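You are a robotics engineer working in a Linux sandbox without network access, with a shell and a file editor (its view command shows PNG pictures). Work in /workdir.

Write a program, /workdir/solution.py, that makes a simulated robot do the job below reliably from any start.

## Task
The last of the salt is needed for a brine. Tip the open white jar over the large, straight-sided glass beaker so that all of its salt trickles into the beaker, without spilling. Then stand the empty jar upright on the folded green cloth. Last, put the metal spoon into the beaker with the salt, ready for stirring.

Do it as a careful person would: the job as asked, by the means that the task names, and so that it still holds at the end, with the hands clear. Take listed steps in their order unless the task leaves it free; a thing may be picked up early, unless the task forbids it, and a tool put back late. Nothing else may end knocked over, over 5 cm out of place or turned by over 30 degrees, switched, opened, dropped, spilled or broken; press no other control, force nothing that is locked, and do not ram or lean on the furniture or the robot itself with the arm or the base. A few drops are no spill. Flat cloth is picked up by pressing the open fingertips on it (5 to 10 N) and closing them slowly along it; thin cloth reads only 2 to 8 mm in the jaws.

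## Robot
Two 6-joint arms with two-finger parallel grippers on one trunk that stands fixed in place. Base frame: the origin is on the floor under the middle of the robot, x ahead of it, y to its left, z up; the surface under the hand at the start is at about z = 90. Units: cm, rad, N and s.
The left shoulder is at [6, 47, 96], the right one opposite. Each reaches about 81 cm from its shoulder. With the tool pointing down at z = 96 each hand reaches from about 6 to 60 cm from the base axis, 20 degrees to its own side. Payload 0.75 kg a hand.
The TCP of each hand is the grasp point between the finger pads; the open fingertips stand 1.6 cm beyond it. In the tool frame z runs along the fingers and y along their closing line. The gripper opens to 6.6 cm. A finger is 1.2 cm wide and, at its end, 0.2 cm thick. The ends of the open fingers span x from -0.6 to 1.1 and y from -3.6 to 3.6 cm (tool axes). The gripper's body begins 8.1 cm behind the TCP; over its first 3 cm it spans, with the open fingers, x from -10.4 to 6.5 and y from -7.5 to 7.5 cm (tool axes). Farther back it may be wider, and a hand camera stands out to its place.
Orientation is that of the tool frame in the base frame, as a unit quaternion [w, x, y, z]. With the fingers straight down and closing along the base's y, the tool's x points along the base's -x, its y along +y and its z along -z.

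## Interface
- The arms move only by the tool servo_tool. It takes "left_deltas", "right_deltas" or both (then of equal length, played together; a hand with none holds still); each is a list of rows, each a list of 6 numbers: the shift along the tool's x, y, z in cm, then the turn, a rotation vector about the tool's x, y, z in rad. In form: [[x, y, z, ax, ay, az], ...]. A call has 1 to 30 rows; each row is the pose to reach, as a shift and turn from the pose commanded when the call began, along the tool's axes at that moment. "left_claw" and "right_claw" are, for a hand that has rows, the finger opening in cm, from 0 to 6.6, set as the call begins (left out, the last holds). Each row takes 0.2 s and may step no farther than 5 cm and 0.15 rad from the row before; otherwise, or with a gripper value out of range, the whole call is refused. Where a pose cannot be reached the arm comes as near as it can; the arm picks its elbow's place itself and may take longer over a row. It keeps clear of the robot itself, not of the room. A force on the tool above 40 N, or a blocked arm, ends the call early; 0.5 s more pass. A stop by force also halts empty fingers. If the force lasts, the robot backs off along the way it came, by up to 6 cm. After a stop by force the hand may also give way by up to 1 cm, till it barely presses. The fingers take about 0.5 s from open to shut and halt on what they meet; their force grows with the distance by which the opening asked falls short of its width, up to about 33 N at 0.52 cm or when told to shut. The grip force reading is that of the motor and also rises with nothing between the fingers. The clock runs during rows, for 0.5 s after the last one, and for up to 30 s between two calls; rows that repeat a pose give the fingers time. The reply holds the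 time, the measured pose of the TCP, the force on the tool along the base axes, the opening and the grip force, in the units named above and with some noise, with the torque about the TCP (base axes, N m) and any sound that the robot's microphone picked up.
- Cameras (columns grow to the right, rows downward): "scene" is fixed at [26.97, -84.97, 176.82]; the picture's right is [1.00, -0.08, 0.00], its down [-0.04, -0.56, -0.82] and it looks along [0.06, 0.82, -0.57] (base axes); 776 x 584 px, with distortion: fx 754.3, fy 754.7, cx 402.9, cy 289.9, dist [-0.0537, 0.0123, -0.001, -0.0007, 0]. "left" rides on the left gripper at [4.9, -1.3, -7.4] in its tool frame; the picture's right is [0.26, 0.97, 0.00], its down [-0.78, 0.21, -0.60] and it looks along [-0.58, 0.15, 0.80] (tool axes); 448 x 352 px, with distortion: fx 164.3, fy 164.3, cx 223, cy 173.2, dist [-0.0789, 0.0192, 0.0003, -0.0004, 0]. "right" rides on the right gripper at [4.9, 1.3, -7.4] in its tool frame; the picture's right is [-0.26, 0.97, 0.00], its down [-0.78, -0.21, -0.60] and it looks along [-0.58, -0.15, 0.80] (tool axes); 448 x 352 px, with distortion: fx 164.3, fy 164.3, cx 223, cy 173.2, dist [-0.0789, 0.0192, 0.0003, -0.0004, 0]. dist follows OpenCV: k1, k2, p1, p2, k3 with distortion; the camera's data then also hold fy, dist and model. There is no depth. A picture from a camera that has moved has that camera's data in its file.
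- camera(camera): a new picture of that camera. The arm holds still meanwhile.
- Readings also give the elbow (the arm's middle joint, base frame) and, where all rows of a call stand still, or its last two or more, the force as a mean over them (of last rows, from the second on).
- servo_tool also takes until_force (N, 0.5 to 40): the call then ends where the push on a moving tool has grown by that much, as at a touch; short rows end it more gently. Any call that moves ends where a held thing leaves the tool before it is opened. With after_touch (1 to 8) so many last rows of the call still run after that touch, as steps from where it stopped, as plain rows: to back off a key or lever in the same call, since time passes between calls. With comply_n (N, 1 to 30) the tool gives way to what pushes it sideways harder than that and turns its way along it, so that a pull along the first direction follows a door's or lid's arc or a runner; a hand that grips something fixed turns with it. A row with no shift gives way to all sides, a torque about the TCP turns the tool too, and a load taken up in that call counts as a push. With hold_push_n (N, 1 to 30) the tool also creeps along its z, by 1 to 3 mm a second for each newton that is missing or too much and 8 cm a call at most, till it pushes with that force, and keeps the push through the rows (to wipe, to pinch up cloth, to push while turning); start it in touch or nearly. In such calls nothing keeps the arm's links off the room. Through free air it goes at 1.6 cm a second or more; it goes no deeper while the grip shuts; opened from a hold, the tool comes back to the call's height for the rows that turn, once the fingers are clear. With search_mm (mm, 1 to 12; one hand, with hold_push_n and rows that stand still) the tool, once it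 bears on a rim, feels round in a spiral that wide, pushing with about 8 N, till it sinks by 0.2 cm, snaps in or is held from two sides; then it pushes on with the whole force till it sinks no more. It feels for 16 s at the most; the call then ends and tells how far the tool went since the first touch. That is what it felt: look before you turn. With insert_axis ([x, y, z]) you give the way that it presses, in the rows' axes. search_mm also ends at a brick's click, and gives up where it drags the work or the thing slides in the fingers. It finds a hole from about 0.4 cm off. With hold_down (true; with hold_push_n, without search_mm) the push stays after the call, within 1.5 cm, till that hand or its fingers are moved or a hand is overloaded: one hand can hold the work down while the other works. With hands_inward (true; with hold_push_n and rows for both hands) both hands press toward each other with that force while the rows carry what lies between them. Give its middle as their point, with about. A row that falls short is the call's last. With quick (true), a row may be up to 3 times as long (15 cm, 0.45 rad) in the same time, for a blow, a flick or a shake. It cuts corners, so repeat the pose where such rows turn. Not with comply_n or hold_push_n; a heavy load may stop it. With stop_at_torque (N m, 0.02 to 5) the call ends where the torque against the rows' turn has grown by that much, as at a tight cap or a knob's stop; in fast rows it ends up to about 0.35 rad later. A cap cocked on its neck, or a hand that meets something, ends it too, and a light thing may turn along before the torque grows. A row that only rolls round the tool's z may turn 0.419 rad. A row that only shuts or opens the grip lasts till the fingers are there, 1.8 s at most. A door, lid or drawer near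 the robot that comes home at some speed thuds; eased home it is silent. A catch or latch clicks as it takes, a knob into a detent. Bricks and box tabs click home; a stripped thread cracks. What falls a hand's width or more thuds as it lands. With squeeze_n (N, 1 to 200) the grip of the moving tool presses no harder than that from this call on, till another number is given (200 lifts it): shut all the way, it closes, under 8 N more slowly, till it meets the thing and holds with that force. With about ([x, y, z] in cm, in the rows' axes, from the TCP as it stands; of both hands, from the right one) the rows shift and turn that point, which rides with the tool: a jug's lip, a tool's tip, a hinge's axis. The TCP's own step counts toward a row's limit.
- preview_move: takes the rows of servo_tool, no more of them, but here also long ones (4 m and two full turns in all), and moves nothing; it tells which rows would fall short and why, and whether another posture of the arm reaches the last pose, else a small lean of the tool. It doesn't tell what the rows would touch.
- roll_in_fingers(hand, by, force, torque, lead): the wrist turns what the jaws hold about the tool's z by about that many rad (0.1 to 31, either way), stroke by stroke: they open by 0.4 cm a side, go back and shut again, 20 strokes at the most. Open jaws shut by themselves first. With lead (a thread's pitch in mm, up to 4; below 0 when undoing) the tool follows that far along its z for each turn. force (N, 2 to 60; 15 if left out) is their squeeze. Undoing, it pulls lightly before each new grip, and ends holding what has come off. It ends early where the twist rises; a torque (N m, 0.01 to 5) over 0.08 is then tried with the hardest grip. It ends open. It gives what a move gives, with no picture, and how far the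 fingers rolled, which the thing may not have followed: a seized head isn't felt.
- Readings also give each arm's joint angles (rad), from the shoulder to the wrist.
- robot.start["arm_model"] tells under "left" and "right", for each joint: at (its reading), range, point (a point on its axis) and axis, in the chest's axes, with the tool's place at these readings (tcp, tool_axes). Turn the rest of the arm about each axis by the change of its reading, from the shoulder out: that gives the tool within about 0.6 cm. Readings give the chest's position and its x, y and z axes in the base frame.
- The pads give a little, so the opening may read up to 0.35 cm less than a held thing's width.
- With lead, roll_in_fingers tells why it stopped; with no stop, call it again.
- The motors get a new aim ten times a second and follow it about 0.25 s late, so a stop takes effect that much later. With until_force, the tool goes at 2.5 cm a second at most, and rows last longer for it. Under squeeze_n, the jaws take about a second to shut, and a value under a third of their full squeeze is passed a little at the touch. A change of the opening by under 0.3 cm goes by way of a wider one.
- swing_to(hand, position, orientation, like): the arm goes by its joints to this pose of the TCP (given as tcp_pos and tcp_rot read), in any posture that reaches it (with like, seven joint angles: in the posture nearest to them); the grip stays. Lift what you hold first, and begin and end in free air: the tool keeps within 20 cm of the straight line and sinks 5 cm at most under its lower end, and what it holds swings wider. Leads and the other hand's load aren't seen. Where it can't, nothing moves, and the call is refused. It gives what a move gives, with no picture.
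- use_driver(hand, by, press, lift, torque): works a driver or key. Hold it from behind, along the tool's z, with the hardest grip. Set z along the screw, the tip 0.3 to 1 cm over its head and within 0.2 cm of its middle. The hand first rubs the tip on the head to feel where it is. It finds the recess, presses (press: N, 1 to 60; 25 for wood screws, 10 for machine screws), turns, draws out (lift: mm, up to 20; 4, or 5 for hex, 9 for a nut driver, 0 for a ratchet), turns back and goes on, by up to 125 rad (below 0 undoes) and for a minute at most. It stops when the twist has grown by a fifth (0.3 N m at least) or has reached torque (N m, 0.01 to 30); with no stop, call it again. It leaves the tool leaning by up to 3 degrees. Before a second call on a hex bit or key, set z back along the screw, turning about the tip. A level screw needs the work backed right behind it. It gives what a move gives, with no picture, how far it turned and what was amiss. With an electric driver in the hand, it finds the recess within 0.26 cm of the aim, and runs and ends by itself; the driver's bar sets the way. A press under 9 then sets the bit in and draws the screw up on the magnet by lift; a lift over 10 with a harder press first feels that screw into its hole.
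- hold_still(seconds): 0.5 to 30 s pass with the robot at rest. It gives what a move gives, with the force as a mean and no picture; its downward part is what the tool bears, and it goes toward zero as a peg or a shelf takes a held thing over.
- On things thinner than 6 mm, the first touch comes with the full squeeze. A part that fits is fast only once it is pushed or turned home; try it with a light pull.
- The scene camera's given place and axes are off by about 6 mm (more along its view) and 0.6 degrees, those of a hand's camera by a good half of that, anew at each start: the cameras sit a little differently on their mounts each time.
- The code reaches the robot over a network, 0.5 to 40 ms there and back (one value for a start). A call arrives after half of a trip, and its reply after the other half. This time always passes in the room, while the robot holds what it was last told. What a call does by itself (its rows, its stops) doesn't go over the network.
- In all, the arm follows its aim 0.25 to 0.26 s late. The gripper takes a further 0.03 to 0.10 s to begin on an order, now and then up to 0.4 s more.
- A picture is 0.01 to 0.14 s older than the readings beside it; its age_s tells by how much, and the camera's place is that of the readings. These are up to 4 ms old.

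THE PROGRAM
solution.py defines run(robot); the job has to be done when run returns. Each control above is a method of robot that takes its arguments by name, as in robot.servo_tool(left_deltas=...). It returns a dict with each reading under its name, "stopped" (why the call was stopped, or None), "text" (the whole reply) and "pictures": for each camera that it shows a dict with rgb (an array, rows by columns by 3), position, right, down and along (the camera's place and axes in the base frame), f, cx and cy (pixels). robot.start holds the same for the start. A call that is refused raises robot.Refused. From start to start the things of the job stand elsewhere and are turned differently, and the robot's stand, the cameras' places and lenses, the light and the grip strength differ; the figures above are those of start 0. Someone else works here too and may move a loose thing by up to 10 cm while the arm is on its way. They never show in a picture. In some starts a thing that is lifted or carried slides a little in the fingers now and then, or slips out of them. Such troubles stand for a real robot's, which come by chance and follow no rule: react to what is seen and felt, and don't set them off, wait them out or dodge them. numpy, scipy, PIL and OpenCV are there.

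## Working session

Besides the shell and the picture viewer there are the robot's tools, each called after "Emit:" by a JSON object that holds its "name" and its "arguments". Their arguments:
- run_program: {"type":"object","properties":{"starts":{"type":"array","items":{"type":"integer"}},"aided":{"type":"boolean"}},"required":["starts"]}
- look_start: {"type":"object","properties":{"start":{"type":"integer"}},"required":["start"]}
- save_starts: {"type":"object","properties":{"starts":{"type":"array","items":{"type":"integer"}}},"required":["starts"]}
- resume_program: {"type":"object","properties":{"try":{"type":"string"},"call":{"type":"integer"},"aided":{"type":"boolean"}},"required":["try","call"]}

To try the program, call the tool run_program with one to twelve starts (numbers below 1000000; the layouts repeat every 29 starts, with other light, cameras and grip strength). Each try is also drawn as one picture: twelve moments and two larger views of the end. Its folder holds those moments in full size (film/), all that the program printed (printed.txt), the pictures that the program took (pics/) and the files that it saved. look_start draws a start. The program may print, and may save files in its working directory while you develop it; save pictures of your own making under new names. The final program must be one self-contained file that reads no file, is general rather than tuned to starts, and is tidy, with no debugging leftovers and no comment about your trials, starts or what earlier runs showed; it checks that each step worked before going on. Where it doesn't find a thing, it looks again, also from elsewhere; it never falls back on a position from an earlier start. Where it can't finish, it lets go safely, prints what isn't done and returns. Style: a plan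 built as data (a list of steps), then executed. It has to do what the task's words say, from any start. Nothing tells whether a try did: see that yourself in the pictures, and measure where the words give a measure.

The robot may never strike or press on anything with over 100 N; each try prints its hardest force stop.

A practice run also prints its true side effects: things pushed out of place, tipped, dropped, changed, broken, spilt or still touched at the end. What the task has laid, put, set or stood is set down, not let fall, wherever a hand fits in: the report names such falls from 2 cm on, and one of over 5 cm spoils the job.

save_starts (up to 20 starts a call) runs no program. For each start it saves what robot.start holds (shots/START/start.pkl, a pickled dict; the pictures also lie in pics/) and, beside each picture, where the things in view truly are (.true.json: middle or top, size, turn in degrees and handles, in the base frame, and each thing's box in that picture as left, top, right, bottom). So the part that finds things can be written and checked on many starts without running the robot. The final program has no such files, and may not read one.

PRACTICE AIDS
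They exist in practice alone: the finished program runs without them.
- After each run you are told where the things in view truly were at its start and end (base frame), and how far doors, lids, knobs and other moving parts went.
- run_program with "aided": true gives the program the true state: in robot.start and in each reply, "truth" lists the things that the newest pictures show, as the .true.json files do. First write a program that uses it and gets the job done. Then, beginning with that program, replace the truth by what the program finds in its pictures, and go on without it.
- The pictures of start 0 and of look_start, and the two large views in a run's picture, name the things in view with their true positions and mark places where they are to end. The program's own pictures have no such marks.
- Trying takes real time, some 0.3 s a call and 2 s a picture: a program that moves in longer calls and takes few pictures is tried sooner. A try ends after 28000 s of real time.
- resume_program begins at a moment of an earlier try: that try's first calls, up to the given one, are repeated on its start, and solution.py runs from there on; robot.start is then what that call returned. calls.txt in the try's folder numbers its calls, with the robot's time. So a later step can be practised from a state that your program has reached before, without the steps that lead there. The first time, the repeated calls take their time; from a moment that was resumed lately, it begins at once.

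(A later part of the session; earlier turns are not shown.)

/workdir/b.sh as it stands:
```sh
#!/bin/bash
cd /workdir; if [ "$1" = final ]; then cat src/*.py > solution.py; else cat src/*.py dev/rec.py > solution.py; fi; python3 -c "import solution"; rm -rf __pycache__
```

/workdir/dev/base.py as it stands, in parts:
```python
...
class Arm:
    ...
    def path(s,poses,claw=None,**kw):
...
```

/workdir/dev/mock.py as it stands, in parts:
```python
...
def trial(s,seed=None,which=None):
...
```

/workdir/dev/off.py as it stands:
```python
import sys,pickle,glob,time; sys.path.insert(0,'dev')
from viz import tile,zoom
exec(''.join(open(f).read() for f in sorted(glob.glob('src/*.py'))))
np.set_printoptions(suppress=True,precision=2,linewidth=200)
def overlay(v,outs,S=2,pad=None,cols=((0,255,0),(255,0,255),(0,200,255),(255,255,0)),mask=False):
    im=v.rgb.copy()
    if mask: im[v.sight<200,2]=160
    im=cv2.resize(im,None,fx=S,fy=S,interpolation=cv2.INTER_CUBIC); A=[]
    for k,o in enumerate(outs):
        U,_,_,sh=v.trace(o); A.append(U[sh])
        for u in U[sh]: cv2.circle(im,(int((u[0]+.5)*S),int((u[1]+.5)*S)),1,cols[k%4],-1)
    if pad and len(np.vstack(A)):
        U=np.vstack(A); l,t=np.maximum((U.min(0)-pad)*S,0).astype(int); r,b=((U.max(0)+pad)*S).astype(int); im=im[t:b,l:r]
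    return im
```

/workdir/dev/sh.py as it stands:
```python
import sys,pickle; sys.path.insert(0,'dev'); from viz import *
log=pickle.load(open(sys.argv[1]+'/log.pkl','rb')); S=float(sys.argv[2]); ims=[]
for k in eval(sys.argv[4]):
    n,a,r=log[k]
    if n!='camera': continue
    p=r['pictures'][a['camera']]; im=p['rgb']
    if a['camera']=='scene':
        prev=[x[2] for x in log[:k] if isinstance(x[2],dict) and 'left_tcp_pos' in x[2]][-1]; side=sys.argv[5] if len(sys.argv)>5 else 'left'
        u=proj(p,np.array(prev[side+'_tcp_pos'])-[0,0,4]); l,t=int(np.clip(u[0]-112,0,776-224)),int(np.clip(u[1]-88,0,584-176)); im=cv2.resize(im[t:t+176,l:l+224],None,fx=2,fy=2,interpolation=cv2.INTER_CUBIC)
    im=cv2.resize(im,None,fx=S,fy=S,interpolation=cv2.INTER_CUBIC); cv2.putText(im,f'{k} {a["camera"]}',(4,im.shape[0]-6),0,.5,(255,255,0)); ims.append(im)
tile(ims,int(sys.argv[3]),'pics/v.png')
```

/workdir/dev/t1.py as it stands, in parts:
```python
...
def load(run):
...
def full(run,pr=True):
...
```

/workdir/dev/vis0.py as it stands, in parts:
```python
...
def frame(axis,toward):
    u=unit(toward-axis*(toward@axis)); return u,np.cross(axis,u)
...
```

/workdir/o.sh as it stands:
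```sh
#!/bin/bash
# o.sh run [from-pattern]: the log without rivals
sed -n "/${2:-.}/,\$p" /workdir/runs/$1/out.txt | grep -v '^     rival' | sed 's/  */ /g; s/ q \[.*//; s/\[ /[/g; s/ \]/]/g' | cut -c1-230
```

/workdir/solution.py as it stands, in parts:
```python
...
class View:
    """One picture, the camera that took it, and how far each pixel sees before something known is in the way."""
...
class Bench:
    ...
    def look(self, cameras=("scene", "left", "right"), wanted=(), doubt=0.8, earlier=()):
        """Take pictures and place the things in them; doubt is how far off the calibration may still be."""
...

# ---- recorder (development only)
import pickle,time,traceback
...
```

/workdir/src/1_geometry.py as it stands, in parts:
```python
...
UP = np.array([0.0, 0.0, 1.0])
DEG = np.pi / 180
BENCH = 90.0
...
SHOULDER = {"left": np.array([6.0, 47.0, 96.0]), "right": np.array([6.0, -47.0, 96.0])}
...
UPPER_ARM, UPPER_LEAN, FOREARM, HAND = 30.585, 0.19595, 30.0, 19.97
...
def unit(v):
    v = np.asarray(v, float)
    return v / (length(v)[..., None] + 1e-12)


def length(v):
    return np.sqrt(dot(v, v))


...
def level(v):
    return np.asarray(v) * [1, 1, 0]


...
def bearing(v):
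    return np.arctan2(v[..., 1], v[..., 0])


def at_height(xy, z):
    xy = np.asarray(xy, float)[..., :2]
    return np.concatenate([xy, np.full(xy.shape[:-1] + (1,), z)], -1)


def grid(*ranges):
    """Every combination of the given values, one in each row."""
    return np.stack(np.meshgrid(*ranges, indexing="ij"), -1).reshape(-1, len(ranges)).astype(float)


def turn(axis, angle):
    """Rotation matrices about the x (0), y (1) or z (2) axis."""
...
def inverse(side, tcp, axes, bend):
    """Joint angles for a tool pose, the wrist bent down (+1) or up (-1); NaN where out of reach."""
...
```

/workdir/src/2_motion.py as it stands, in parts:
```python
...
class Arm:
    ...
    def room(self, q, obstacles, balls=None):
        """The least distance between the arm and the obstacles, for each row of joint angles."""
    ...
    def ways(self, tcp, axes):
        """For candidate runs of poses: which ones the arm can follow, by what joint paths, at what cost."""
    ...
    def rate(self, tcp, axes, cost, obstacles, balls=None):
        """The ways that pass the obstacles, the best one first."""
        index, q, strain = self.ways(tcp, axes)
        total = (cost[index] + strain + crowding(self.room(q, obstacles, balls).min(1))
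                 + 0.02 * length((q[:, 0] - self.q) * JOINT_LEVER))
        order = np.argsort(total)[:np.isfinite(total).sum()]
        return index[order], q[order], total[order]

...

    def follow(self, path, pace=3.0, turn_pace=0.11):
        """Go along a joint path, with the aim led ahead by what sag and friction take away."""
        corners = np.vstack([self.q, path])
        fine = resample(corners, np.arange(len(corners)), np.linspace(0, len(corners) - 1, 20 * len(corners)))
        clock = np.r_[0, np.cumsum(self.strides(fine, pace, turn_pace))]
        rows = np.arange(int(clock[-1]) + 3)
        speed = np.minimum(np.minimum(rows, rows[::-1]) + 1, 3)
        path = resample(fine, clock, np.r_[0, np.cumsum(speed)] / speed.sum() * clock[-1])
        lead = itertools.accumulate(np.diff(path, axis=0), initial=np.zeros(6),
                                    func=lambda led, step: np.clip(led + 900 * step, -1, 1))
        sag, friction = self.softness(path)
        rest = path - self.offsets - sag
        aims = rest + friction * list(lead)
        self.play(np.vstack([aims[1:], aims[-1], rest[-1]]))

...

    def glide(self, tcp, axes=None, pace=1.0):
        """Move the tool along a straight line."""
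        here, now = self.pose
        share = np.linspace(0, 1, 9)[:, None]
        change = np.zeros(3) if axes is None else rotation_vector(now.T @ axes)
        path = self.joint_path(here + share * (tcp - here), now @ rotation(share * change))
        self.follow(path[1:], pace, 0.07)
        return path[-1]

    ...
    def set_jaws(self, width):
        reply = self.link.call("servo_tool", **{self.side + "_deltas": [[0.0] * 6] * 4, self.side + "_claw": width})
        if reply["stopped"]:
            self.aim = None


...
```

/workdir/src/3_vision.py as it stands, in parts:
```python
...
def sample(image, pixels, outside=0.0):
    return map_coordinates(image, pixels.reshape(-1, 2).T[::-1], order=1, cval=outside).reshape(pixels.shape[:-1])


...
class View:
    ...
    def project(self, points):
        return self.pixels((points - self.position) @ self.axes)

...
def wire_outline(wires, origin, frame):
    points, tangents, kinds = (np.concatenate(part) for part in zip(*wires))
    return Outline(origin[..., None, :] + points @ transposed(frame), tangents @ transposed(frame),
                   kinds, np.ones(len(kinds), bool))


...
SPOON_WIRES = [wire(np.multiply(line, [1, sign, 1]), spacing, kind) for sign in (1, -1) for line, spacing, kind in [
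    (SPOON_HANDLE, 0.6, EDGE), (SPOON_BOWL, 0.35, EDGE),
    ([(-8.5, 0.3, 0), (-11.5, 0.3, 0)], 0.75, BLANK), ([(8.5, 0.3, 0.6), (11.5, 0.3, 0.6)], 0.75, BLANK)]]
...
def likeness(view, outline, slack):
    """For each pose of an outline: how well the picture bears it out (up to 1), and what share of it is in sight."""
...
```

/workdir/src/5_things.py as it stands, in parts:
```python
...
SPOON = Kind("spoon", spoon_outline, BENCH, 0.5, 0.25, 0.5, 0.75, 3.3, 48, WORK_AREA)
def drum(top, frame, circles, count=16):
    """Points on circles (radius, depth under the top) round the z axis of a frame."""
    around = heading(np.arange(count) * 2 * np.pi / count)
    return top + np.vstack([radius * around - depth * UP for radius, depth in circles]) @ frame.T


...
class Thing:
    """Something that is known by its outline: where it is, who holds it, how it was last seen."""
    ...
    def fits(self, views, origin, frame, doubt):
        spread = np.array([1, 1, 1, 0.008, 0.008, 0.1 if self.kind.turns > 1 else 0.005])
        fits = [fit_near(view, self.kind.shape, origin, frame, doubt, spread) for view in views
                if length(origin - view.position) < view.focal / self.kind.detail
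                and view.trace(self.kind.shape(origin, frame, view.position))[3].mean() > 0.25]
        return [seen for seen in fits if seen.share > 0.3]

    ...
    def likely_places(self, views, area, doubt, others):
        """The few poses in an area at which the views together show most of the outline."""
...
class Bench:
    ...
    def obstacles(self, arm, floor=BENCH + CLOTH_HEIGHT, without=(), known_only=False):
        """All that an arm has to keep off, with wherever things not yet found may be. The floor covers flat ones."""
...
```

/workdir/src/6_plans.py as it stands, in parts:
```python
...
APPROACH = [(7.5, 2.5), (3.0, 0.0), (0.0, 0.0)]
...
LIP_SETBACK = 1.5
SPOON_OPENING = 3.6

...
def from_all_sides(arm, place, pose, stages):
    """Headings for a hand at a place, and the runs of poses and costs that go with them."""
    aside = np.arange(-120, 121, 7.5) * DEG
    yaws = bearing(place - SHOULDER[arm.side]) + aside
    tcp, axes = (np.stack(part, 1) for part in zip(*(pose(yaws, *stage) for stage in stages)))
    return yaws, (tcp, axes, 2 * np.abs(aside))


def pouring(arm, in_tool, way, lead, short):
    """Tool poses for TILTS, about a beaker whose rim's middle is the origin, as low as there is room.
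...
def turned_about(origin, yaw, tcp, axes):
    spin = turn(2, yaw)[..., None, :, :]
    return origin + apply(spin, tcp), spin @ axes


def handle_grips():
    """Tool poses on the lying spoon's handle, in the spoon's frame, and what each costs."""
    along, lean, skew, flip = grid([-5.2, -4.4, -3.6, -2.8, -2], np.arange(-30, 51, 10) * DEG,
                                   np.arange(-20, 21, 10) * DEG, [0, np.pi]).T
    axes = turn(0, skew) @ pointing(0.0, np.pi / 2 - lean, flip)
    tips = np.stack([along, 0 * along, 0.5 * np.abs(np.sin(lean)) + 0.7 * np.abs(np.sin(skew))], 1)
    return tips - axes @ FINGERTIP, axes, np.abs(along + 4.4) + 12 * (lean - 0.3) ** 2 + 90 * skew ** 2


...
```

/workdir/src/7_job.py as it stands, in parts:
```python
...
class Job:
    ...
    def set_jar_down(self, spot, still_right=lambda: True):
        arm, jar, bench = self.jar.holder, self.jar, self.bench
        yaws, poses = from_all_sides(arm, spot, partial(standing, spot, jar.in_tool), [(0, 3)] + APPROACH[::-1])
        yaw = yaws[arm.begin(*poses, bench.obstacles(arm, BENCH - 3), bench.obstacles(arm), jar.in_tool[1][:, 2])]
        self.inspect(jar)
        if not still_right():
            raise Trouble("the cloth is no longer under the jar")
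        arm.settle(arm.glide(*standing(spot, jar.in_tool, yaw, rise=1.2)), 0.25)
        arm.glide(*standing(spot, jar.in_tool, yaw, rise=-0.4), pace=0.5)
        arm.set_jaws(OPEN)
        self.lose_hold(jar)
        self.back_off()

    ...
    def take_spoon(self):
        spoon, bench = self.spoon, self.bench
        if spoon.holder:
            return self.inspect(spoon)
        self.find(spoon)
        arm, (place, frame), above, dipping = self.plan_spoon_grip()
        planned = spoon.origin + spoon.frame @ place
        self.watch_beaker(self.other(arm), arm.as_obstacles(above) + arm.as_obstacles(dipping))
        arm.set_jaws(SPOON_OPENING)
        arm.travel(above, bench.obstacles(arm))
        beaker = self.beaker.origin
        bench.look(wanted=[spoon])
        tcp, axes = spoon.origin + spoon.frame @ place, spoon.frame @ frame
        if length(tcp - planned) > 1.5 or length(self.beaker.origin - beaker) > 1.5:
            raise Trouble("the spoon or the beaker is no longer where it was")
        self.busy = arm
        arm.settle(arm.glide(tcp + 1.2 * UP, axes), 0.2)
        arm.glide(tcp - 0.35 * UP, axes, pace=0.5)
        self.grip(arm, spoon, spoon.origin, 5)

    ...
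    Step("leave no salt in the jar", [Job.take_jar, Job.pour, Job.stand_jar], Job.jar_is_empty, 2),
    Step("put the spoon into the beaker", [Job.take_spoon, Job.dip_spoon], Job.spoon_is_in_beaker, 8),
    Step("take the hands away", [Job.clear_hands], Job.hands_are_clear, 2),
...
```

```bash
cd /workdir; ./o.sh 010_start10 'spoon or the beaker' | head -42; python3 - <<'E'
import pickle
log=pickle.load(open('runs/010_start10/log.pkl','rb'))
for k in (64,65,66): print(k,log[k][0],log[k][2]['text'][:420].replace('\n',' | '))
E
```

```text
!! the spoon or the beaker is no longer where it was
> recover
> spoon_is_in_beaker
> take_spoon
> find spoon
 look #146 slr 0.4s | J28 [-0. 0.4 -0.1] | B22 [0.1 0.5 0.] r0.65 | S32 [0.4 0.5 0.] s0.55 l0.74 | C [-0.3 -0.3]
> plan_spoon_grip
 grip left [-4.4 0. 0.29] [0.34 0.16 -0.93] [-0.94 0.06 -0.34] 4.3s
> watch_beaker right 
> watch right 
 r 206.6 [28.5 -13.8 110.5] err [-0.07 0.12 -0.05]
 jaws 3.6 3.6 0.0
 l 216.3 [43. -3.5 97.4] err [0.06 -0.14 0.43]
 look #153 slr 0.8s | J28 [-0. 0.4 -0.1] | B22 [0.1 0.5 0.] r0.69 | S32 [0.2 0.4 0.] s0.54 l0.46 r0.77 | C [-0.3 -0.3]
 l 219.6 [42.6 -3.4 93.5] err [0.13 -0.01 0.35]
 l 221.2 [42.5 -3.4 93.1] err [0.09 0.03 -0.07]
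 l 223.1 [42.5 -3.4 92.4] err [0.03 -0.04 0.82]
> grip left spoon 
 jaws 0 0.0 23.6
!! the jaws shut to 0.0 cm, which doesn't fit the spoon
> recover
 jaws 3.6 3.6 0.0
> back_off
 l 228.3 [42.3 -2. 95.5] err [-0.13 0.07 0.09]
 l 230.5 [42. -0.2 102.1] err [0.05 -0.12 0.09]
> spoon_is_in_beaker
> take_spoon
> find spoon
 look #163 slr 0.6s | J28 [0. 0.4 -0.1] | B22 [0.1 0.5 0.] l0.79 r0.68 | S32 [-0. 0.5 0.] s0.54 l0.65 r0.57 | C [-0.3 -0.3]
> plan_spoon_grip
 grip left [-5.2 0. 0.29] [0.34 0.16 -0.93] [-0.94 0.06 -0.34] 1.2s
> watch_beaker right 
> watch right 
 r 235.4 [33.3 -20.6 110.5] err [-0.21 0.07 -0.07]
 jaws 3.6 3.59 0.0
 l 238.5 [42.6 -2.7 97.] err [-0.12 0.1 0.11]
 look #169 slr 1.9s | J28 [0. 0.4 -0.1] | B22 [0.1 0.5 0.] r0.72 | S32 [0. 0.5 0.] l0.47 r0.57 | C [-0.3 -0.3]
 l 242.6 [42.9 -2.9 93.2] err [-0.08 -0.08 0.12]
 l 244.8 [43. -3. 92.4] err [0.11 -0.13 0.82]
> grip left spoon 
 jaws 0 0.0 23.8
!! the jaws shut to 0.0 cm, which doesn't fit the spoon
64 servo_tool time_s: 82.3 | left_tcp_pos: [40.0, 11.53, 98.16] | left_tcp_rot: [0.592, 0.272, 0.712, -0.26] | left_ft_force: [0.2, 1.1, 0.1] | left_mean force: [-0.09, 1.29, -0.42] | left_ft_torque: [-0.27, -0.32, -0.03] | left_width: 5.93 | left_finger_force: 32.5 | left_joint angles: [0.824, 0.155, 0.0, 2.304, 0.068, -0.724, 0.005] | left_elbow: [13.4, 39.25, 124.92] | right_tcp_pos: [34.03, -10.58, 108.53] | right_tcp_rot: [0.478, -0.23, 0.839, 0.1
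65 servo_tool time_s: 84.7 | left_tcp_pos: [39.92, 11.43, 101.83] | left_tcp_rot: [0.591, 0.27, 0.713, -0.262] | left_ft_force: [-3.0, 0.3, -1.0] | left_ft_torque: [-0.19, -0.07, 0.07] | left_width: 0.02 | left_finger_force: 26.0 | left_joint angles: [0.829, 0.054, 0.0, 2.271, 0.093, -0.592, -0.014] | left_elbow: [11.09, 41.41, 125.61] | right_tcp_pos: [34.05, -10.58, 108.57] | right_tcp_rot: [0.478, -0.23, 0.839, 0.121] | right_ft_force: [1.5, 1.5, 1.
66 servo_tool time_s: 86.2 | left_tcp_pos: [39.93, 11.43, 101.84] | left_tcp_rot: [0.592, 0.271, 0.713, -0.261] | left_ft_force: [-1.4, -1.4, -0.4] | left_mean force: [-1.39, -1.09, -0.41] | left_ft_torque: [-0.11, -0.04, 0.09] | left_width: 3.58 | left_finger_force: 0.1 | left_joint angles: [0.829, 0.054, 0.0, 2.271, 0.087, -0.592, -0.012] | left_elbow: [11.09, 41.41, 125.61] | right_tcp_pos: [34.04, -10.58, 108.56] | right_tcp_rot: [0.478, -0.23, 0.8
```

```bash
cd /workdir; python3 - <<'E'
import pickle
log=pickle.load(open('runs/010_start10/log.pkl','rb'))
for k in list(range(150,159))+list(range(170,175)):
    r=log[k][2]
    if 'left_tcp_pos' in r: print(k,r['left_tcp_pos'],r['left_ft_force'],r['left_width'],[t['centre'] for t in r.get('truth') or [] if 'spoon' in t['name']])
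E
./o.sh 010_start10 'spoon or the beaker' | grep -B2 'grip left spoon' | grep -v '^>' | tail -18;  ./o.sh 010_start10 'spoon or the beaker' | grep ' grip left \['; python3 dev/sh.py runs/010_start10 1 3 '[151,152,153,167,168,169]'
```

```text
150 [42.83, -3.52, 97.49] [11.9, -11.8, 4.0] 3.6 [[41.2, -8.3, 90.7]]
154 [42.45, -3.51, 93.62] [-9.2, 10.8, -5.4] 3.6 [[41.2, -8.3, 90.7]]
155 [42.41, -3.48, 93.19] [2.8, -3.0, 0.0] 3.6 [[41.2, -8.3, 90.7]]
156 [42.42, -3.52, 92.54] [-1.7, 4.2, 5.1] 3.62 [[41.2, -8.3, 90.7]]
157 [42.5, -3.6, 92.49] [10.1, -12.3, 4.8] 0.0 [[41.3, -8.5, 90.7]]
158 [42.55, -3.5, 92.55] [-10.3, 13.9, -3.2] 3.6 [[41.3, -8.5, 90.7]]
170 [42.81, -2.96, 93.47] [-16.0, 17.9, -6.3] 3.59 [[41.3, -8.5, 90.7]]
171 [42.94, -3.05, 92.58] [12.3, -12.5, 8.7] 3.61 [[41.3, -8.5, 90.7]]
172 [42.97, -3.04, 92.43] [12.8, -13.0, 6.3] 0.0 [[41.6, -8.5, 90.7]]
173 [43.09, -2.93, 92.59] [-6.1, 7.8, -1.4] 3.59 [[41.9, -8.7, 90.7]]
174 [42.84, -1.79, 95.49] [13.4, -13.8, 3.8] 3.6 [[41.9, -8.7, 90.7]]
--
 l 242.6 [42.9 -2.9 93.2] err [-0.08 -0.08 0.12]
 l 244.8 [43. -3. 92.4] err [0.11 -0.13 0.82]
--
 l 267.3 [43.3 -3.1 93.] err [0.01 -0.13 -0.09]
 l 269.2 [43.4 -3.1 92.3] err [0.1 -0.1 0.7]
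--
 l 292.5 [43.4 -3.1 93.3] err [0.01 -0.12 0.14]
 l 294.6 [43.5 -3.2 92.3] err [0.11 -0.16 0.68]
--
 l 317.6 [43.6 -3. 93.] err [0.13 0.01 -0.13]
 l 319.5 [43.5 -3. 92.2] err [0.04 -0.03 0.64]
--
 l 345.9 [43.2 -2.9 93.3] err [-0.01 -0.01 0.12]
 l 348.1 [43.2 -2.9 92.5] err [-0.05 -0.02 0.91]
--
 l 373.0 [43.5 -2.8 93.1] err [0.15 0.1 -0.06]
 l 375.0 [43.5 -3. 92.5] err [0.19 -0.02 0.9]
 grip left [-4.4 0. 0.29] [0.34 0.16 -0.93] [-0.94 0.06 -0.34] 4.3s
 grip left [-5.2 0. 0.29] [0.34 0.16 -0.93] [-0.94 0.06 -0.34] 1.2s
 grip left [-5.2 0. 0.29] [0.34 0.16 -0.93] [-0.94 0.06 -0.34] 3.8s
 grip left [-5.2 0. 0.29] [0.34 0.16 -0.93] [-0.94 0.06 -0.34] 4.6s
 grip left [-5.2 0. 0.29] [0.34 0.16 -0.93] [-0.94 0.06 -0.34] 4.6s
 grip left [-5.2 0. 0.41] [0.34 0.32 -0.88] [-0.94 0.12 -0.32] 4.7s
 grip left [-5.2 0. 0.41] [0.34 0.32 -0.88] [-0.94 0.12 -0.32] 4.0s
```

View /workdir/pics/v.png

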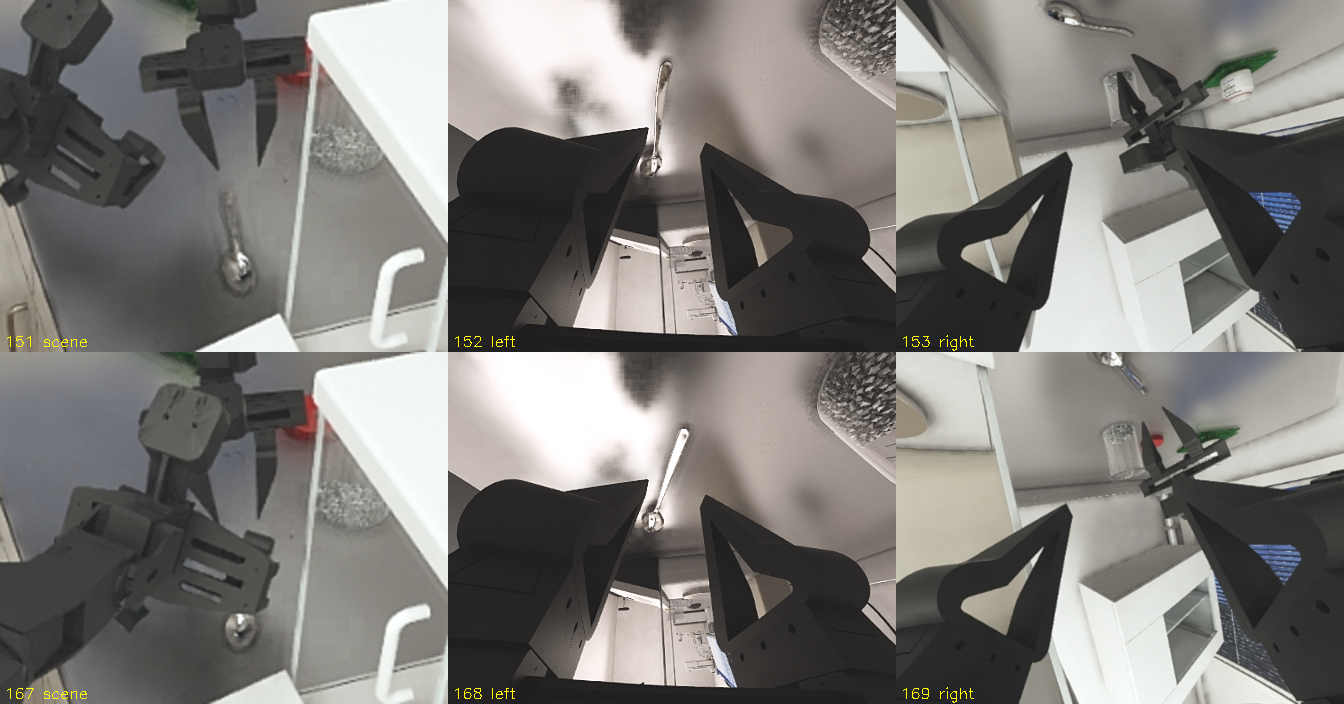

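```bash
cd /workdir; cat > dev/t.py <<'E'
import sys; __name__='x'; exec(open('dev/mock.py').read())
Job.let_go=lambda j:None
R,txt,line=trial(26); j=R.job; arm=j.left; spot=j.bench.cloth
yaws,poses=from_all_sides(arm,spot,partial(standing,spot,j.jar.in_tool),[(0,3)]+APPROACH[::-1])
i,w,c=arm.rate(*poses,j.bench.obstacles(arm,BENCH-3)); print('now',arm.q)
for a,b,d in zip(i,w,c): print(round(yaws[a]/DEG),b[0],d.round(1))
R,txt,line=trial(3); j=R.job; arm=j.left; rim=j.beaker.origin
print(length(level(rim-SHOULDER['left'])))
aside=np.arange(-30,31,2.5)*DEG; yaws=bearing(rim-SHOULDER['left'])+aside
for style in grid([1,-1],np.array([30,10,0,-10])*DEG,[1.2]):
    tcp,axes=turned_about(rim,yaws,*pouring(arm,j.jar.in_tool,*style))
    span=length(tcp-HAND*axes[...,2]-SHOULDER['left']).max(1); q=inverse('left',tcp,axes,1)
    i,w,c=arm.ways(tcp,axes)
    print(style,span.min().round(1),(aside[i]/DEG).round(),arm.room(w,j.bench.obstacles(arm,BENCH-1,[j.beaker])).min(1) if len(i) else '')
E
python3 dev/t.py
```

```text
now [-0.7   0.22  1.55 -1.27  0.51  1.09]
47 [-1.01 -0.25  2.56  1.28  1.66 -2.34] 3.9
55 [-0.97 -0.16  2.48  1.21  1.72 -2.37] 4.7
62 [-0.93 -0.09  2.39  1.15  1.78 -2.39] 5.8
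70 [-0.88 -0.02  2.31  1.09  1.85 -2.4 ] 7.0
77 [-0.83  0.05  2.23  1.03  1.91 -2.42] 8.3
85 [-0.78  0.11  2.15  0.98  1.97 -2.43] 9.7
80.0476108325539
[1.   0.52 1.2 ] 64.7 [] 
[1.   0.17 1.2 ] 61.2 [] 
[1.  0.  1.2] 60.9 [] 
[ 1.   -0.17  1.2 ] 61.1 [] 
[-1.    0.52  1.2 ] 64.7 [] 
[-1.    0.17  1.2 ] 61.2 [] 
[-1.   0.   1.2] 60.9 [] 
[-1.   -0.17  1.2 ] 61.1 [] 
```

```bash
cd /workdir; python3 - <<'E'
import sys; sys.path.insert(0,'dev'); from ed import *
sub('2','''    def follow(self, path, pace=3.0, turn_pace=0.11):
        """Go along a joint path, with the aim led ahead by what sag and friction take away."""''','''    def follow(self, path, pace=3.0, turn_pace=0.11, press=False):
        """Go along a joint path, the aim led ahead by what sag and friction take away; to press, the lead stays."""''')
sub('2',"aims[-1], rest[-1]]))","aims[-1], aims[-1] if press else rest[-1]]))")
sub('2',"def glide(self, tcp, axes=None, pace=1.0):","def glide(self, tcp, axes=None, pace=1.0, press=False):")
sub('2',"self.follow(path[1:], pace, 0.07)","self.follow(path[1:], pace, 0.07, press)")
sub('7',"arm.glide(tcp - 0.35 * UP, axes, pace=0.5)","arm.glide(tcp - 0.6 * UP, axes, pace=0.5, press=True)\n        arm.set_jaws(1.6)")
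sub('6',"SPOON_OPENING = 3.6","SPOON_OPENING = 3.0")
sub('6',"np.arange(-20, 21, 10) * DEG, [0, np.pi]","np.array([-8, 0, 8]) * DEG, [0, np.pi]")
sub('7',"bench.obstacles(arm), jar.in_tool[1][:, 2])]","bench.obstacles(arm), None if self.tipped else jar.in_tool[1][:, 2])]")
sub('7',"Job.spoon_is_in_beaker, 8","Job.spoon_is_in_beaker, 4")
E
./b.sh
```

```text
(no output)
```

Emit:
{"name": "run_program", "arguments": {"starts": [0,4,8], "aided": true}}

```text
start 0: the program ran to its end; ended at 272 s after 166 calls; force stops 1, the hardest at 40 N; side effects: none; picture: runs/011_start0/film.png
truly, at the start (base frame, cm): salt jar middle [38.0, 25.0, 94.1], turned 26.0 degrees; large beaker middle [52.4, 7.1, 95.6], turned 95.0 degrees; folded cleaning cloth middle [34.5, 45.9, 91.0], turned -2.0 degrees; sample spoon middle [32.1, -2.5, 90.7], turned 4.0 degrees; analytical balance door middle [38.2, -40.2, 111.8], turned to 0.0 degrees (shut 0.0, open 100.0); analytical balance tare key middle [29.0, -45.0, 95.6], slid to -0.0 (shut 0.0, open 0.2); analytical balance middle [43.8, -40.0, 109.2], turned 0.0 degrees; plastic beaker middle [39.0, -78.0, 95.6], turned 100.0 degrees; lid middle [53.0, 21.9, 90.7], turned 0.0 degrees
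truly, at the end (base frame, cm): salt jar middle [32.7, 44.7, 96.2], turned 128.0 degrees; large beaker middle [52.4, 7.1, 95.6], turned 95.0 degrees; folded cleaning cloth middle [33.5, 46.2, 91.0], turned -7.0 degrees; sample spoon middle [52.7, 7.9, 96.5], turned -117.0 degrees; lid middle [53.0, 21.9, 90.7], turned 0.0 degrees; analytical balance door middle [38.2, -40.2, 111.8], turned to 0.0 degrees (shut 0.0, open 100.0); analytical balance middle [43.8, -40.0, 109.2], turned 0.0 degrees
truly, parts that move: analytical balance door turns from 0 (shut) to 100 (open) degrees: 0 at the start, 0 to 0 on the way, 0 at the end; analytical balance tare key slides from 0 (shut) to 2 (open) mm: -0 at the start, -0 to -0 on the way, -0 at the end; analytical balance weighing pan slides from 0 (shut) to 1 (open) mm: -0 at the start, -0 to -0 on the way, -0 at the end; archive drawer slides from 0 (shut) to 380 (open) mm: 0 at the start, 0 to 0 on the way, 0 at the end
To put the spoon into the beaker: the jaws shut to 0.01 cm, which doesn't fit the spoon.
To put the spoon into the beaker: the left arm did not get there: stopped in row 8 (left hand): the force on the tool passed its limit at 40 N (the readings are from after the stop); the commanded pose is now the measured one.
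Done: the salt and the spoon are in the beaker, and the jar stands on the cloth.

start 4: the program ran to its end; ended at 223 s after 147 calls; force stops 0; side effects: none; picture: runs/011_start4/film.png
truly, at the start (base frame, cm): salt jar middle [41.3, 18.2, 94.1], turned -104.0 degrees; large beaker middle [35.7, 3.7, 95.6], turned 101.0 degrees; folded cleaning cloth middle [49.9, 46.7, 91.0], turned 33.0 degrees; sample spoon middle [37.8, -6.7, 90.7], turned 15.0 degrees; analytical balance door middle [43.2, -35.2, 111.8], turned to 0.0 degrees (shut 0.0, open 100.0); analytical balance tare key middle [34.0, -40.0, 95.6], slid to -0.0 (shut 0.0, open 0.2); analytical balance middle [48.8, -35.0, 109.2], turned 0.0 degrees; analytical balance weighing pan middle [52.0, -35.0, 97.0], slid to -0.0 (shut 0.0, open 0.1); plastic beaker middle [44.0, -73.0, 95.6], turned 100.0 degrees
truly, at the end (base frame, cm): salt jar middle [49.5, 45.9, 96.2], turned -66.0 degrees; large beaker middle [35.7, 3.7, 95.6], turned 101.0 degrees; folded cleaning cloth middle [49.9, 46.7, 91.0], turned 33.0 degrees; sample spoon middle [37.3, 5.0, 97.7], turned -134.0 degrees; analytical balance door middle [43.2, -35.2, 111.8], turned to 0.0 degrees (shut 0.0, open 100.0); analytical balance middle [48.8, -35.0, 109.2], turned 0.0 degrees; lid middle [54.7, 15.0, 90.7], turned 0.0 degrees; analytical balance weighing pan middle [52.0, -35.0, 97.0], slid to -0.0 (shut 0.0, open 0.1)
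truly, parts that move: analytical balance door turns from 0 (shut) to 100 (open) degrees: 0 at the start, 0 to 0 on the way, 0 at the end; analytical balance tare key slides from 0 (shut) to 2 (open) mm: -0 at the start, -0 to -0 on the way, -0 at the end; analytical balance weighing pan slides from 0 (shut) to 1 (open) mm: -0 at the start, -0 to -0 on the way, -0 at the end; standards drawer slides from 0 (shut) to 380 (open) mm: 0 at the start, 0 to 0 on the way, 0 at the end; archive drawer slides from 0 (shut) to 380 (open) mm: 0 at the start, 0 to 0 on the way, 0 at the end
To pour the salt into the beaker: the left arm did not get there: stopped in row 8 (left hand): the held thing left the tool; the commanded pose is now the measured one.
To put the spoon into the beaker: the right arm did not get there: stopped in row 10 (right hand): the held thing left the tool; the commanded pose is now the measured one.
Done: the salt and the spoon are in the beaker, and the jar stands on the cloth.

start 8: the program ran to its end; ended at 209 s after 143 calls; force stops 1, the hardest at 40 N; side effects: none; picture: runs/011_start8/film.png
truly, at the start (base frame, cm): salt jar middle [34.4, 23.1, 94.1], turned 25.0 degrees; large beaker middle [49.7, 0.4, 95.6], turned 121.0 degrees; folded cleaning cloth middle [51.9, 37.5, 91.0], turned -172.0 degrees; sample spoon middle [39.7, -3.5, 90.7], turned -94.0 degrees; analytical balance door middle [38.2, -35.2, 111.8], turned to 0.0 degrees (shut 0.0, open 100.0); analytical balance tare key middle [29.0, -40.0, 95.6], slid to -0.0 (shut 0.0, open 0.2); plastic beaker middle [39.0, -73.0, 95.6], turned 100.0 degrees; analytical balance middle [43.8, -35.0, 109.2], turned 0.0 degrees; analytical balance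 weighing pan middle [47.0, -35.0, 97.0], slid to -0.0 (shut 0.0, open 0.1); standards drawer middle [41.5, 38.3, 74.7], slid to 0.0 (shut 0.0, open 38.0)
truly, at the end (base frame, cm): salt jar middle [51.4, 35.9, 96.2], turned 21.0 degrees; large beaker middle [49.7, 0.4, 95.6], turned 121.0 degrees; folded cleaning cloth middle [51.9, 37.5, 91.0], turned -172.0 degrees; sample spoon middle [40.3, -3.6, 90.7], turned -98.0 degrees; lid middle [58.1, 15.0, 90.7], turned 0.0 degrees; analytical balance door middle [38.2, -35.2, 111.8], turned to 0.0 degrees (shut 0.0, open 100.0); analytical balance middle [43.8, -35.0, 109.2], turned 0.0 degrees; analytical balance weighing pan middle [47.0, -35.0, 97.0], slid to -0.0 (shut 0.0, open 0.1); analytical balance tare key middle [29.0, -40.0, 95.6], slid to -0.0 (shut 0.0, open 0.2); standards drawer middle [41.5, 38.3, 74.7], slid to 0.0 (shut 0.0, open 38.0); archive drawer middle [41.5, -21.5, 74.7], slid to 0.0 (shut 0.0, open 38.0)
truly, parts that move: analytical balance door turns from 0 (shut) to 100 (open) degrees: 0 at the start, 0 to 0 on the way, 0 at the end; analytical balance tare key slides from 0 (shut) to 2 (open) mm: -0 at the start, -0 to -0 on the way, -0 at the end; analytical balance weighing pan slides from 0 (shut) to 1 (open) mm: -0 at the start, -0 to -0 on the way, -0 at the end; standards drawer slides from 0 (shut) to 380 (open) mm: 0 at the start, 0 to 0 on the way, 0 at the end; archive drawer slides from 0 (shut) to 380 (open) mm: 0 at the start, 0 to 0 on the way, 0 at the end
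To put the spoon into the beaker: the jaws shut to 0.0 cm, which doesn't fit the spoon.
To put the spoon into the beaker: the jaws shut to 0.02 cm, which doesn't fit the spoon.
To put the spoon into the beaker: the jaws shut to 0.03 cm, which doesn't fit the spoon.
To put the spoon into the beaker: the jaws shut to 0.02 cm, which doesn't fit the spoon.
Not done: put the spoon into the beaker; take the hands away.
```

```bash
cd /workdir; f(){ ./o.sh $1 "$2" | grep -v '^> \(watch\|find\|recover\|spoon_is\|take_spoon\|plan\|lose\)' | sed 's/| J[^|]*| B[^|]*//; s/| C.*//; s/{.*centre/centre/'; }; f 011_start0 'plan_spoon' | head -70; echo; f 011_start8 'plan_spoon' | grep -A1 -B3 'jaws 1.6\|grip left \[' | head -24;  echo; f 011_start4 'plan_spoon' | grep 'jaws\|grip\|held\|lean'; grep -n 'stop\|limit' runs/011_start8/calls.txt | cut -c1-200
```

```text
 grip left [-4.4 0. 0.25] [0.5 0. -0.87] [0.87 0. 0.5] 0.1s
 r 123.0 [37.7 -10. 112.8] err [0.03 0.05 0.11]
 jaws 3.0 3.01 0.1
 l 129.2 [43.7 40.8 96.4] err [-0.1 -0.05 -0.13]
 look #79 slr 1.3s | S26 [11.3 48.9 0.] 
 l 132.6 [44. 40.8 93.1] err [0.23 -0.04 0.41]
 l 134.2 [44. 40.8 93.1] err [0.22 -0.03 0.39]
 l 135.7 [44. 40.8 93.1] err [0.19 -0.05 0.38]
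 l 137.2 [43.9 40.8 93.] err [0.12 -0.06 0.32]
 l 139.5 [44.2 40.8 92.] err [0.38 -0.02 1.13]
 jaws 1.6 1.58 0.0
> grip left spoon 
 jaws 0 0.01 25.1
!! the jaws shut to 0.01 cm, which doesn't fit the spoon
 jaws 3.0 2.84 0.0
> back_off
 l 146.2 [43.8 39.2 93.7] err [-0.49 0. -0.79]
 l 148.3 [43.4 36.6 98.9] err [-0.39 -0.04 -1.01]
 look #92 slr 1.5s | S26 [11.3 48.9 0.] 
 l 154.5 [33.7 46.4 111.9] err [-0.08 -0.09 -0.71]
 look #96 slr 1.4s | S26 [11.3 48.9 0.] 
 l 158.9 [39. 42.1 108.9] err [-0.1 -0.11 -0.94]
 look #100 slr 1.5s | S26 [11. 48.9 0.] l0.55 
 grip left [-5.2 0. 0.25] [0.5 0. -0.87] [0.87 0. 0.5] 0.1s
 r 162.1 [37.6 -10. 112.6] err [-0.08 0.02 -0.09]
 jaws 3.0 2.97 0.1
 l 169.1 [42.6 40.2 95.7] err [-0.41 0.11 -0.77]
 look #106 slr 1.4s | S26 [11. 48.9 0.] 
!! the left arm did not get there: stopped in row 8 (left hand): the force on the tool passed its limit at 40 N (the readings are from after the stop); the commanded pose is now the measured one
 jaws 6.6 6.59 0.0
> back_off
 l 177.1 [42. 38.3 95.6] err [-0.48 -0.08 -0.86]
 l 179.2 [41.7 35.7 101.] err [-0.27 -0.1 -0.81]
 look #114 slr 1.3s | S26 [11. 48.9 0.] 
 l 185.3 [33.4 46.4 111.9] err [-0.01 -0.17 -0.73]
 look #118 slr 1.7s | S26 [11. 49. 0.] 
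 l 190.0 [38.6 42.1 109.] err [-0.2 -0.15 -0.85]
 look #122 slr 1.6s | S26 [11. 49. 0.] 
 l 195.0 [37.9 47.7 105.2] err [-0.24 -0.14 -0.8]
 look #126 slr 1.6s | S26 [11.1 49. 0.] 
 look #129 slr 7.9s | S [11.1 49. 0.] 
 r 206.9 [33.3 -19. 112.5] err [-0. -0.1 -0.1]
 look #133 slr 8.1s | S28 [0.4 -0.1 0.] s0.74 r0.59 
 grip right [-5.2 0. 0.09] [0.17 0. -0.98] [0.98 0. 0.17] 1.5s
 l 219.5 [39.6 26.3 111.7] err [0.01 -0.11 -1.01]
 jaws 3.0 3.0 0.0
 r 226.9 [26.6 -3.2 96.5] err [-0.09 0.08 -0.18]
 look #139 slr 0.6s | S28 [0.3 0.2 0.] s0.70 l0.78 r0.80 
 r 229.7 [26.3 -2.6 92.6] err [-0.27 0.06 -0.19]
 r 231.2 [26.6 -2.5 93.] err [0.01 0.12 0.18]
 r 232.8 [26.5 -2.7 92.7] err [-0.11 -0.06 -0.09]
 r 234.9 [26.6 -2.8 91.5] err [-0.04 -0.14 0.45]
 jaws 1.6 1.69 2.2
> grip right spoon 
 jaws 0 0.82 33.2
 r 240.3 [26.4 -2.7 96.3] err [-0.08 0.01 -0.22]
 look #149 slr 0.7s | S [-0.5 0.1 -1.] r0.70 held [4.67 -0.07 3.41] [1. 0.02 0.1] w0.82 
> dip_spoon
 r 249.3 [52.8 7.7 115.4] err [0.09 -0.02 -0.35]
 look #154 slr 0.7s | S [0.8 0.8 0.5] r0.81 held [4.93 -0.13 3.37] [0.99 0.04 0.1] w0.82 
 r 251.5 [52.7 7.8 116.] err [0.15 -0.16 -0.04]
 r 255.6 [52.2 7.1 103.7] err [0.08 -0.04 -0.45]
 jaws 3.0 3.03 0.1
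> back_off
 r 259.7 [50.6 4.6 104.4] err [-0.01 0. -0.3]
 r 261.6 [48.3 0.9 107.6] err [0. 0.03 -0.12]
 jaws 6.6 6.62 0.1
 r 266.5 [45.8 -0.8 109.3] err [0.12 0. -0.33]
 look #164 slr 0.5s | S [0.6 0.5 -5.8] 
 leaning_spoon centre': [52.7, 7.9, 96.5], 'size': [14.0, 2.9, 1.4], 'yaw': -117.0, 'tilt': 63, 'foot_top_z': [90.0, 103.1], 'handles': [[53.1, 8.7, 98.3]]} 0.59

 grip left [-5.2 0. 0.42] [0.64 0.11 -0.76] [0.77 -0.09 0.64] 0.1s
 r 122.2 [30.1 -12.1 112.6] err [-0.07 -0.06 -0.03]
--
 l 133.9 [39.7 2.3 92.8] err [0.01 -0.08 0.2]
 l 135.4 [39.7 2.5 92.5] err [0.04 0.05 -0.13]
 l 137.6 [39.9 2.3 91.7] err [0.26 -0.08 0.86]
 jaws 1.6 2.25 0.0
> grip left spoon 
--
 l 144.3 [39.8 4.5 94.] err [0.13 0. -0.11]
 l 146.4 [39.4 7.7 99.4] err [0.06 -0.04 -0.13]
 look #95 slr 0.4s | S26 [-0.5 -0.4 0.] s0.61 l0.51 r0.70 
 grip left [-5.2 0. 0.48] [0.77 0.09 -0.64] [0.64 -0.11 0.76] 0.1s
 r 148.6 [30.2 -12.1 112.7] err [0.04 0. -0.01]
--
 l 156.0 [40.4 2.7 92.8] err [-0.15 -0.03 0.36]
 l 157.6 [40.7 2.7 92.5] err [0.08 -0.01 0.02]
 l 159.7 [41.1 2.7 92.4] err [0.48 -0. 1.79]
 jaws 1.6 1.62 0.1
> grip left spoon 
--
 l 166.5 [40.9 5.3 94.2] err [-0.08 0.01 -0.18]
 l 168.6 [40.6 8.9 98.8] err [-0.15 -0.1 -0.29]
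 look #113 slr 0.4s | S26 [-0.2 -0.4 0.] s0.65 l0.49 r0.74 

 grip right [-4.4 0. 0.25] [0.5 0. -0.87] [0.87 0. 0.5] 0.4s
 jaws 3.0 2.97 0.1
 jaws 1.6 1.79 5.2
> grip right spoon 
 jaws 0 0.72 25.4
!! the right arm did not get there: stopped in row 10 (right hand): the held thing left the tool; the commanded pose is now the measured one
 jaws 3.0 2.98 0.2
 grip right [-4.4 0. 0.25] [0.5 0. -0.87] [0.87 0. 0.5] 0.4s
 jaws 3.0 2.98 0.1
 jaws 1.6 1.67 2.8
> grip right spoon 
 jaws 0 0.78 24.8
 look #129 slr 0.5s | S [-0.2 0.7 -0.5] r0.48 held [3.71 0.06 4.48] [0.91 0.01 0.43] w0.77 
 look #134 slr 0.5s | S [-0.2 0.8 -0.3] r0.80 held [3.73 -0.02 4.53] [0.9 0.01 0.44] w0.77 
 jaws 3.0 2.96 0.0
 jaws 6.6 6.53 0.0
 leaning_spoon centre': [37.3, 5.0, 97.7], 'size': [14.0, 2.9, 1.4], 'yaw': -134.0, 'tilt': 68, 'foot_top_z': [90.9, 104.4], 'handles': [[37.8, 5.5, 99.5]]} 0.6
 leaning_spoon centre': [37.3, 5.0, 97.7], 'size': [14.0, 2.9, 1.4], 'yaw': -134.0, 'tilt': 68, 'foot_top_z': [90.9, 104.4], 'handles': [[37.8, 5.5, 99.5]]} 0.6
```

View /workdir/runs/011_start0/film.png

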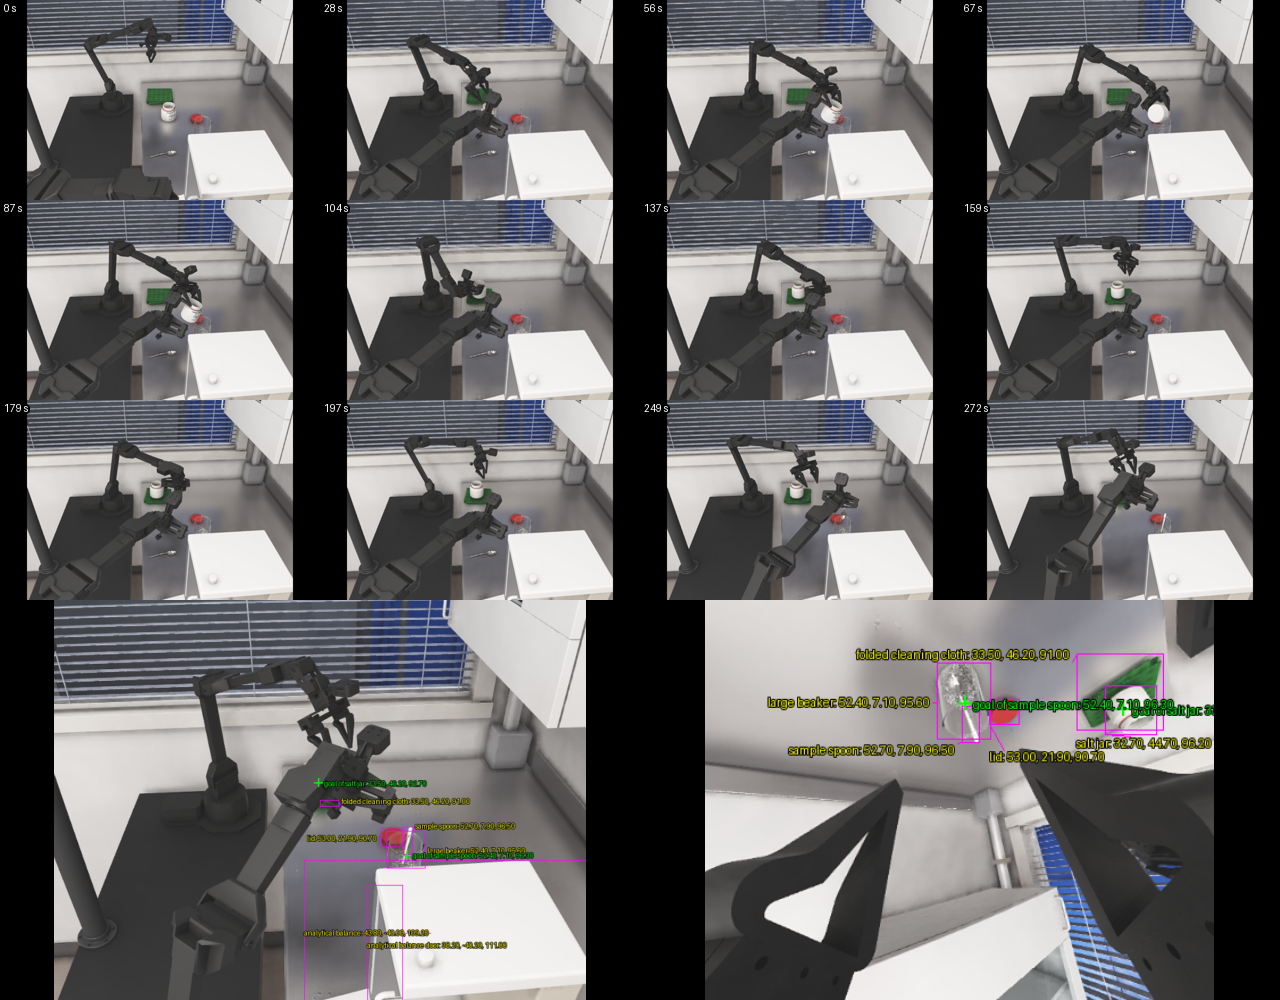

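```bash
cd /workdir; cat > dev/replay.py <<'E'
# replays a run with its own solution.py and stores every look's views (as the spoon search would get them)
import sys,pickle,os,contextlib,io
run=sys.argv[1]; src=open(run+'/solution.py').read().split('# ---- recorder')[0]; G={}; exec(src,G); np=G['np']
log=pickle.load(open(run+'/log.pkl','rb')); T={}; OUT=[]
class R:
    class Refused(Exception): pass
    start=log[0][2]; k=0
    def __getattr__(s,n):
        def f(**a):
            s.k+=1; assert log[s.k][0]==n; r=log[s.k][2]
            if isinstance(r,str): raise s.Refused(r)
            T.update({t['name']:t for t in r.get('truth') or []}); return r
        return f
r=R(); T.update({t['name']:t for t in r.start.get('truth') or []}); B=G['Bench']; look=B.look
def hooked(b,*a,**k):
    look(b,*a,**k)
    OUT.append(dict(k=r.k,truth=dict(T),cloth=b.cloth,things={t.name:(t.origin,t.frame,t.holder and t.holder.side,t.in_tool) for t in b.things},poses={s:x.pose for s,x in b.arms.items()},
        views=[dict(camera=v.camera,rgb=v.rgb,focal=v.focal,distortion=v.distortion,lens=v.lens,position=v.position,axes=v.axes,sight=np.minimum(v.sight,255).astype(np.uint8)) for v in b.views]))
B.look=hooked
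try:
    with contextlib.redirect_stdout(io.StringIO()): G['run'](r)
except Exception as e: print('ended',repr(e)[:80])
pickle.dump(OUT,open(run+'/looks.pkl','wb')); print(run,len(OUT),r.k,len(log))
E
cat >> dev/off.py <<'E'
def views_of(L):
    out=[]
    for d in L['views']:
        v=View.__new__(View); v.__dict__.update(d); v.sight=d['sight'].astype(np.float32); out.append(v)
    return out
def looks(run): return pickle.load(open(f'runs/{run}/looks.pkl','rb'))
E
export OMP_NUM_THREADS=1 OPENBLAS_NUM_THREADS=1; ls -d runs/008* runs/009_start2 runs/01* | xargs -P2 -n1 python3 dev/replay.py
```

```text
runs/008_start19 18 86 87
ended ValueError('operands could not be broadcast together with shapes (720,) (3,) ')
runs/009_start2 17 88 89
runs/010_start0 18 77 78
runs/011_start0 31 166 167
runs/010_start10 44 256 257
runs/011_start4 28 147 148
runs/011_start8 23 143 144
```

```bash
cd /workdir; cat > dev/t.py <<'E'
import sys; exec(open('dev/off.py').read())
def feats(f):
    v=f.view; o=[]
    for ws in (SPOON_WIRES[0:1],SPOON_WIRES[4:5],SPOON_WIRES[1:2],SPOON_WIRES[5:6]):
        s,sh=likeness(v,wire_outline(ws,f.origin,f.frame),.03); o+=[s/max(sh,1e-6),sh]
    P=f.origin+(drum(np.array([4.7,0,.6]),np.diag([1.5,1,1]),grid([.3,.6,.9,1.2],[0]),12))@f.frame.T
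    return dict(cam=v.camera,q=f.quality,share=f.share,parts=o,std=np.std(sample(v.grey,v.project(P),np.nan)),far=length(f.origin-v.position),origin=f.origin,frame=f.frame,el=unit(v.position-f.origin)[2])
D=[]
for run in sys.argv[2:]:
    last=-99
    for n,L in enumerate(looks(run)):
        T=L['truth']['sample spoon']; vs=views_of(L)
        if T['centre'][2]>91 or len(vs)>3: continue
        th=Thing(SPOON); o=at_height(T['centre'],90); fr=turn(2,T['yaw']*DEG)
        D.append((run,n,True,[feats(f) for f in th.fits(vs,o,fr,.8)],o))
        if n-last>=4 and len(vs)==3:
            last=n
            for p,f in th.likely_places(vs,SPOON.area,.8,[]):
                good=length(p-o)<1.5 and f[:,0]@fr[:,0]>.95
                D.append((run,n,'hit' if good else 'near' if length(p-o)<9 else False,[feats(x) for x in th.fits(vs,p,f,.8)],p))
pickle.dump(D,open(sys.argv[1],'wb'))
E
export OMP_NUM_THREADS=1 OPENBLAS_NUM_THREADS=1; python3 dev/t.py /tmp/d1.pkl 008_start19 009_start2 011_start0 & python3 dev/t.py /tmp/d2.pkl 010_start10 011_start4 011_start8; wait
cat > dev/t2.py <<'E'
import pickle,numpy as np,cv2
D=pickle.load(open('/tmp/d1.pkl','rb'))+pickle.load(open('/tmp/d2.pkl','rb'))
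im=np.full((700,1400,3),255,np.uint8)
for run,n,lab,F,p in D:
    for f in F:
        if f['share']<.5 or lab=='hit': continue
        P=f['parts']; h=(P[0]+P[2])/2; b=(P[4]*P[5]+P[6]*P[7])/2; row=0 if f['cam']=='scene' else 350
        col={True:(0,160,0),False:(0,0,255),'near':(255,100,0)}[lab]
        for k,(x,y) in enumerate([(h,b),(f['q'],np.nan_to_num(f['std'])),(f['q'],min(P[4]*P[5],P[6]*P[7])),(f['q'],f['far']/(200 if row==0 else 60))]):
            cv2.circle(im,(int(k*350+50+x*280),int(row+300-y*280)),2,col,-1)
for k in range(4):
    for row in (0,350):
        cv2.rectangle(im,(k*350+50,row+20),(k*350+330,row+300),(0,0,0)); cv2.line(im,(k*350+190,row+20),(k*350+190,row+300),(200,200,200)); cv2.line(im,(k*350+50,row+160),(k*350+330,row+160),(200,200,200))
        cv2.putText(im,['handle,bowl','q,std','q,min bowl side','q,far'][k],(k*350+55,row+14),0,.5,(0,0,0))
cv2.imwrite('pics/v.png',im)
E
python3 dev/t2.py
```

```text
(no output)
```

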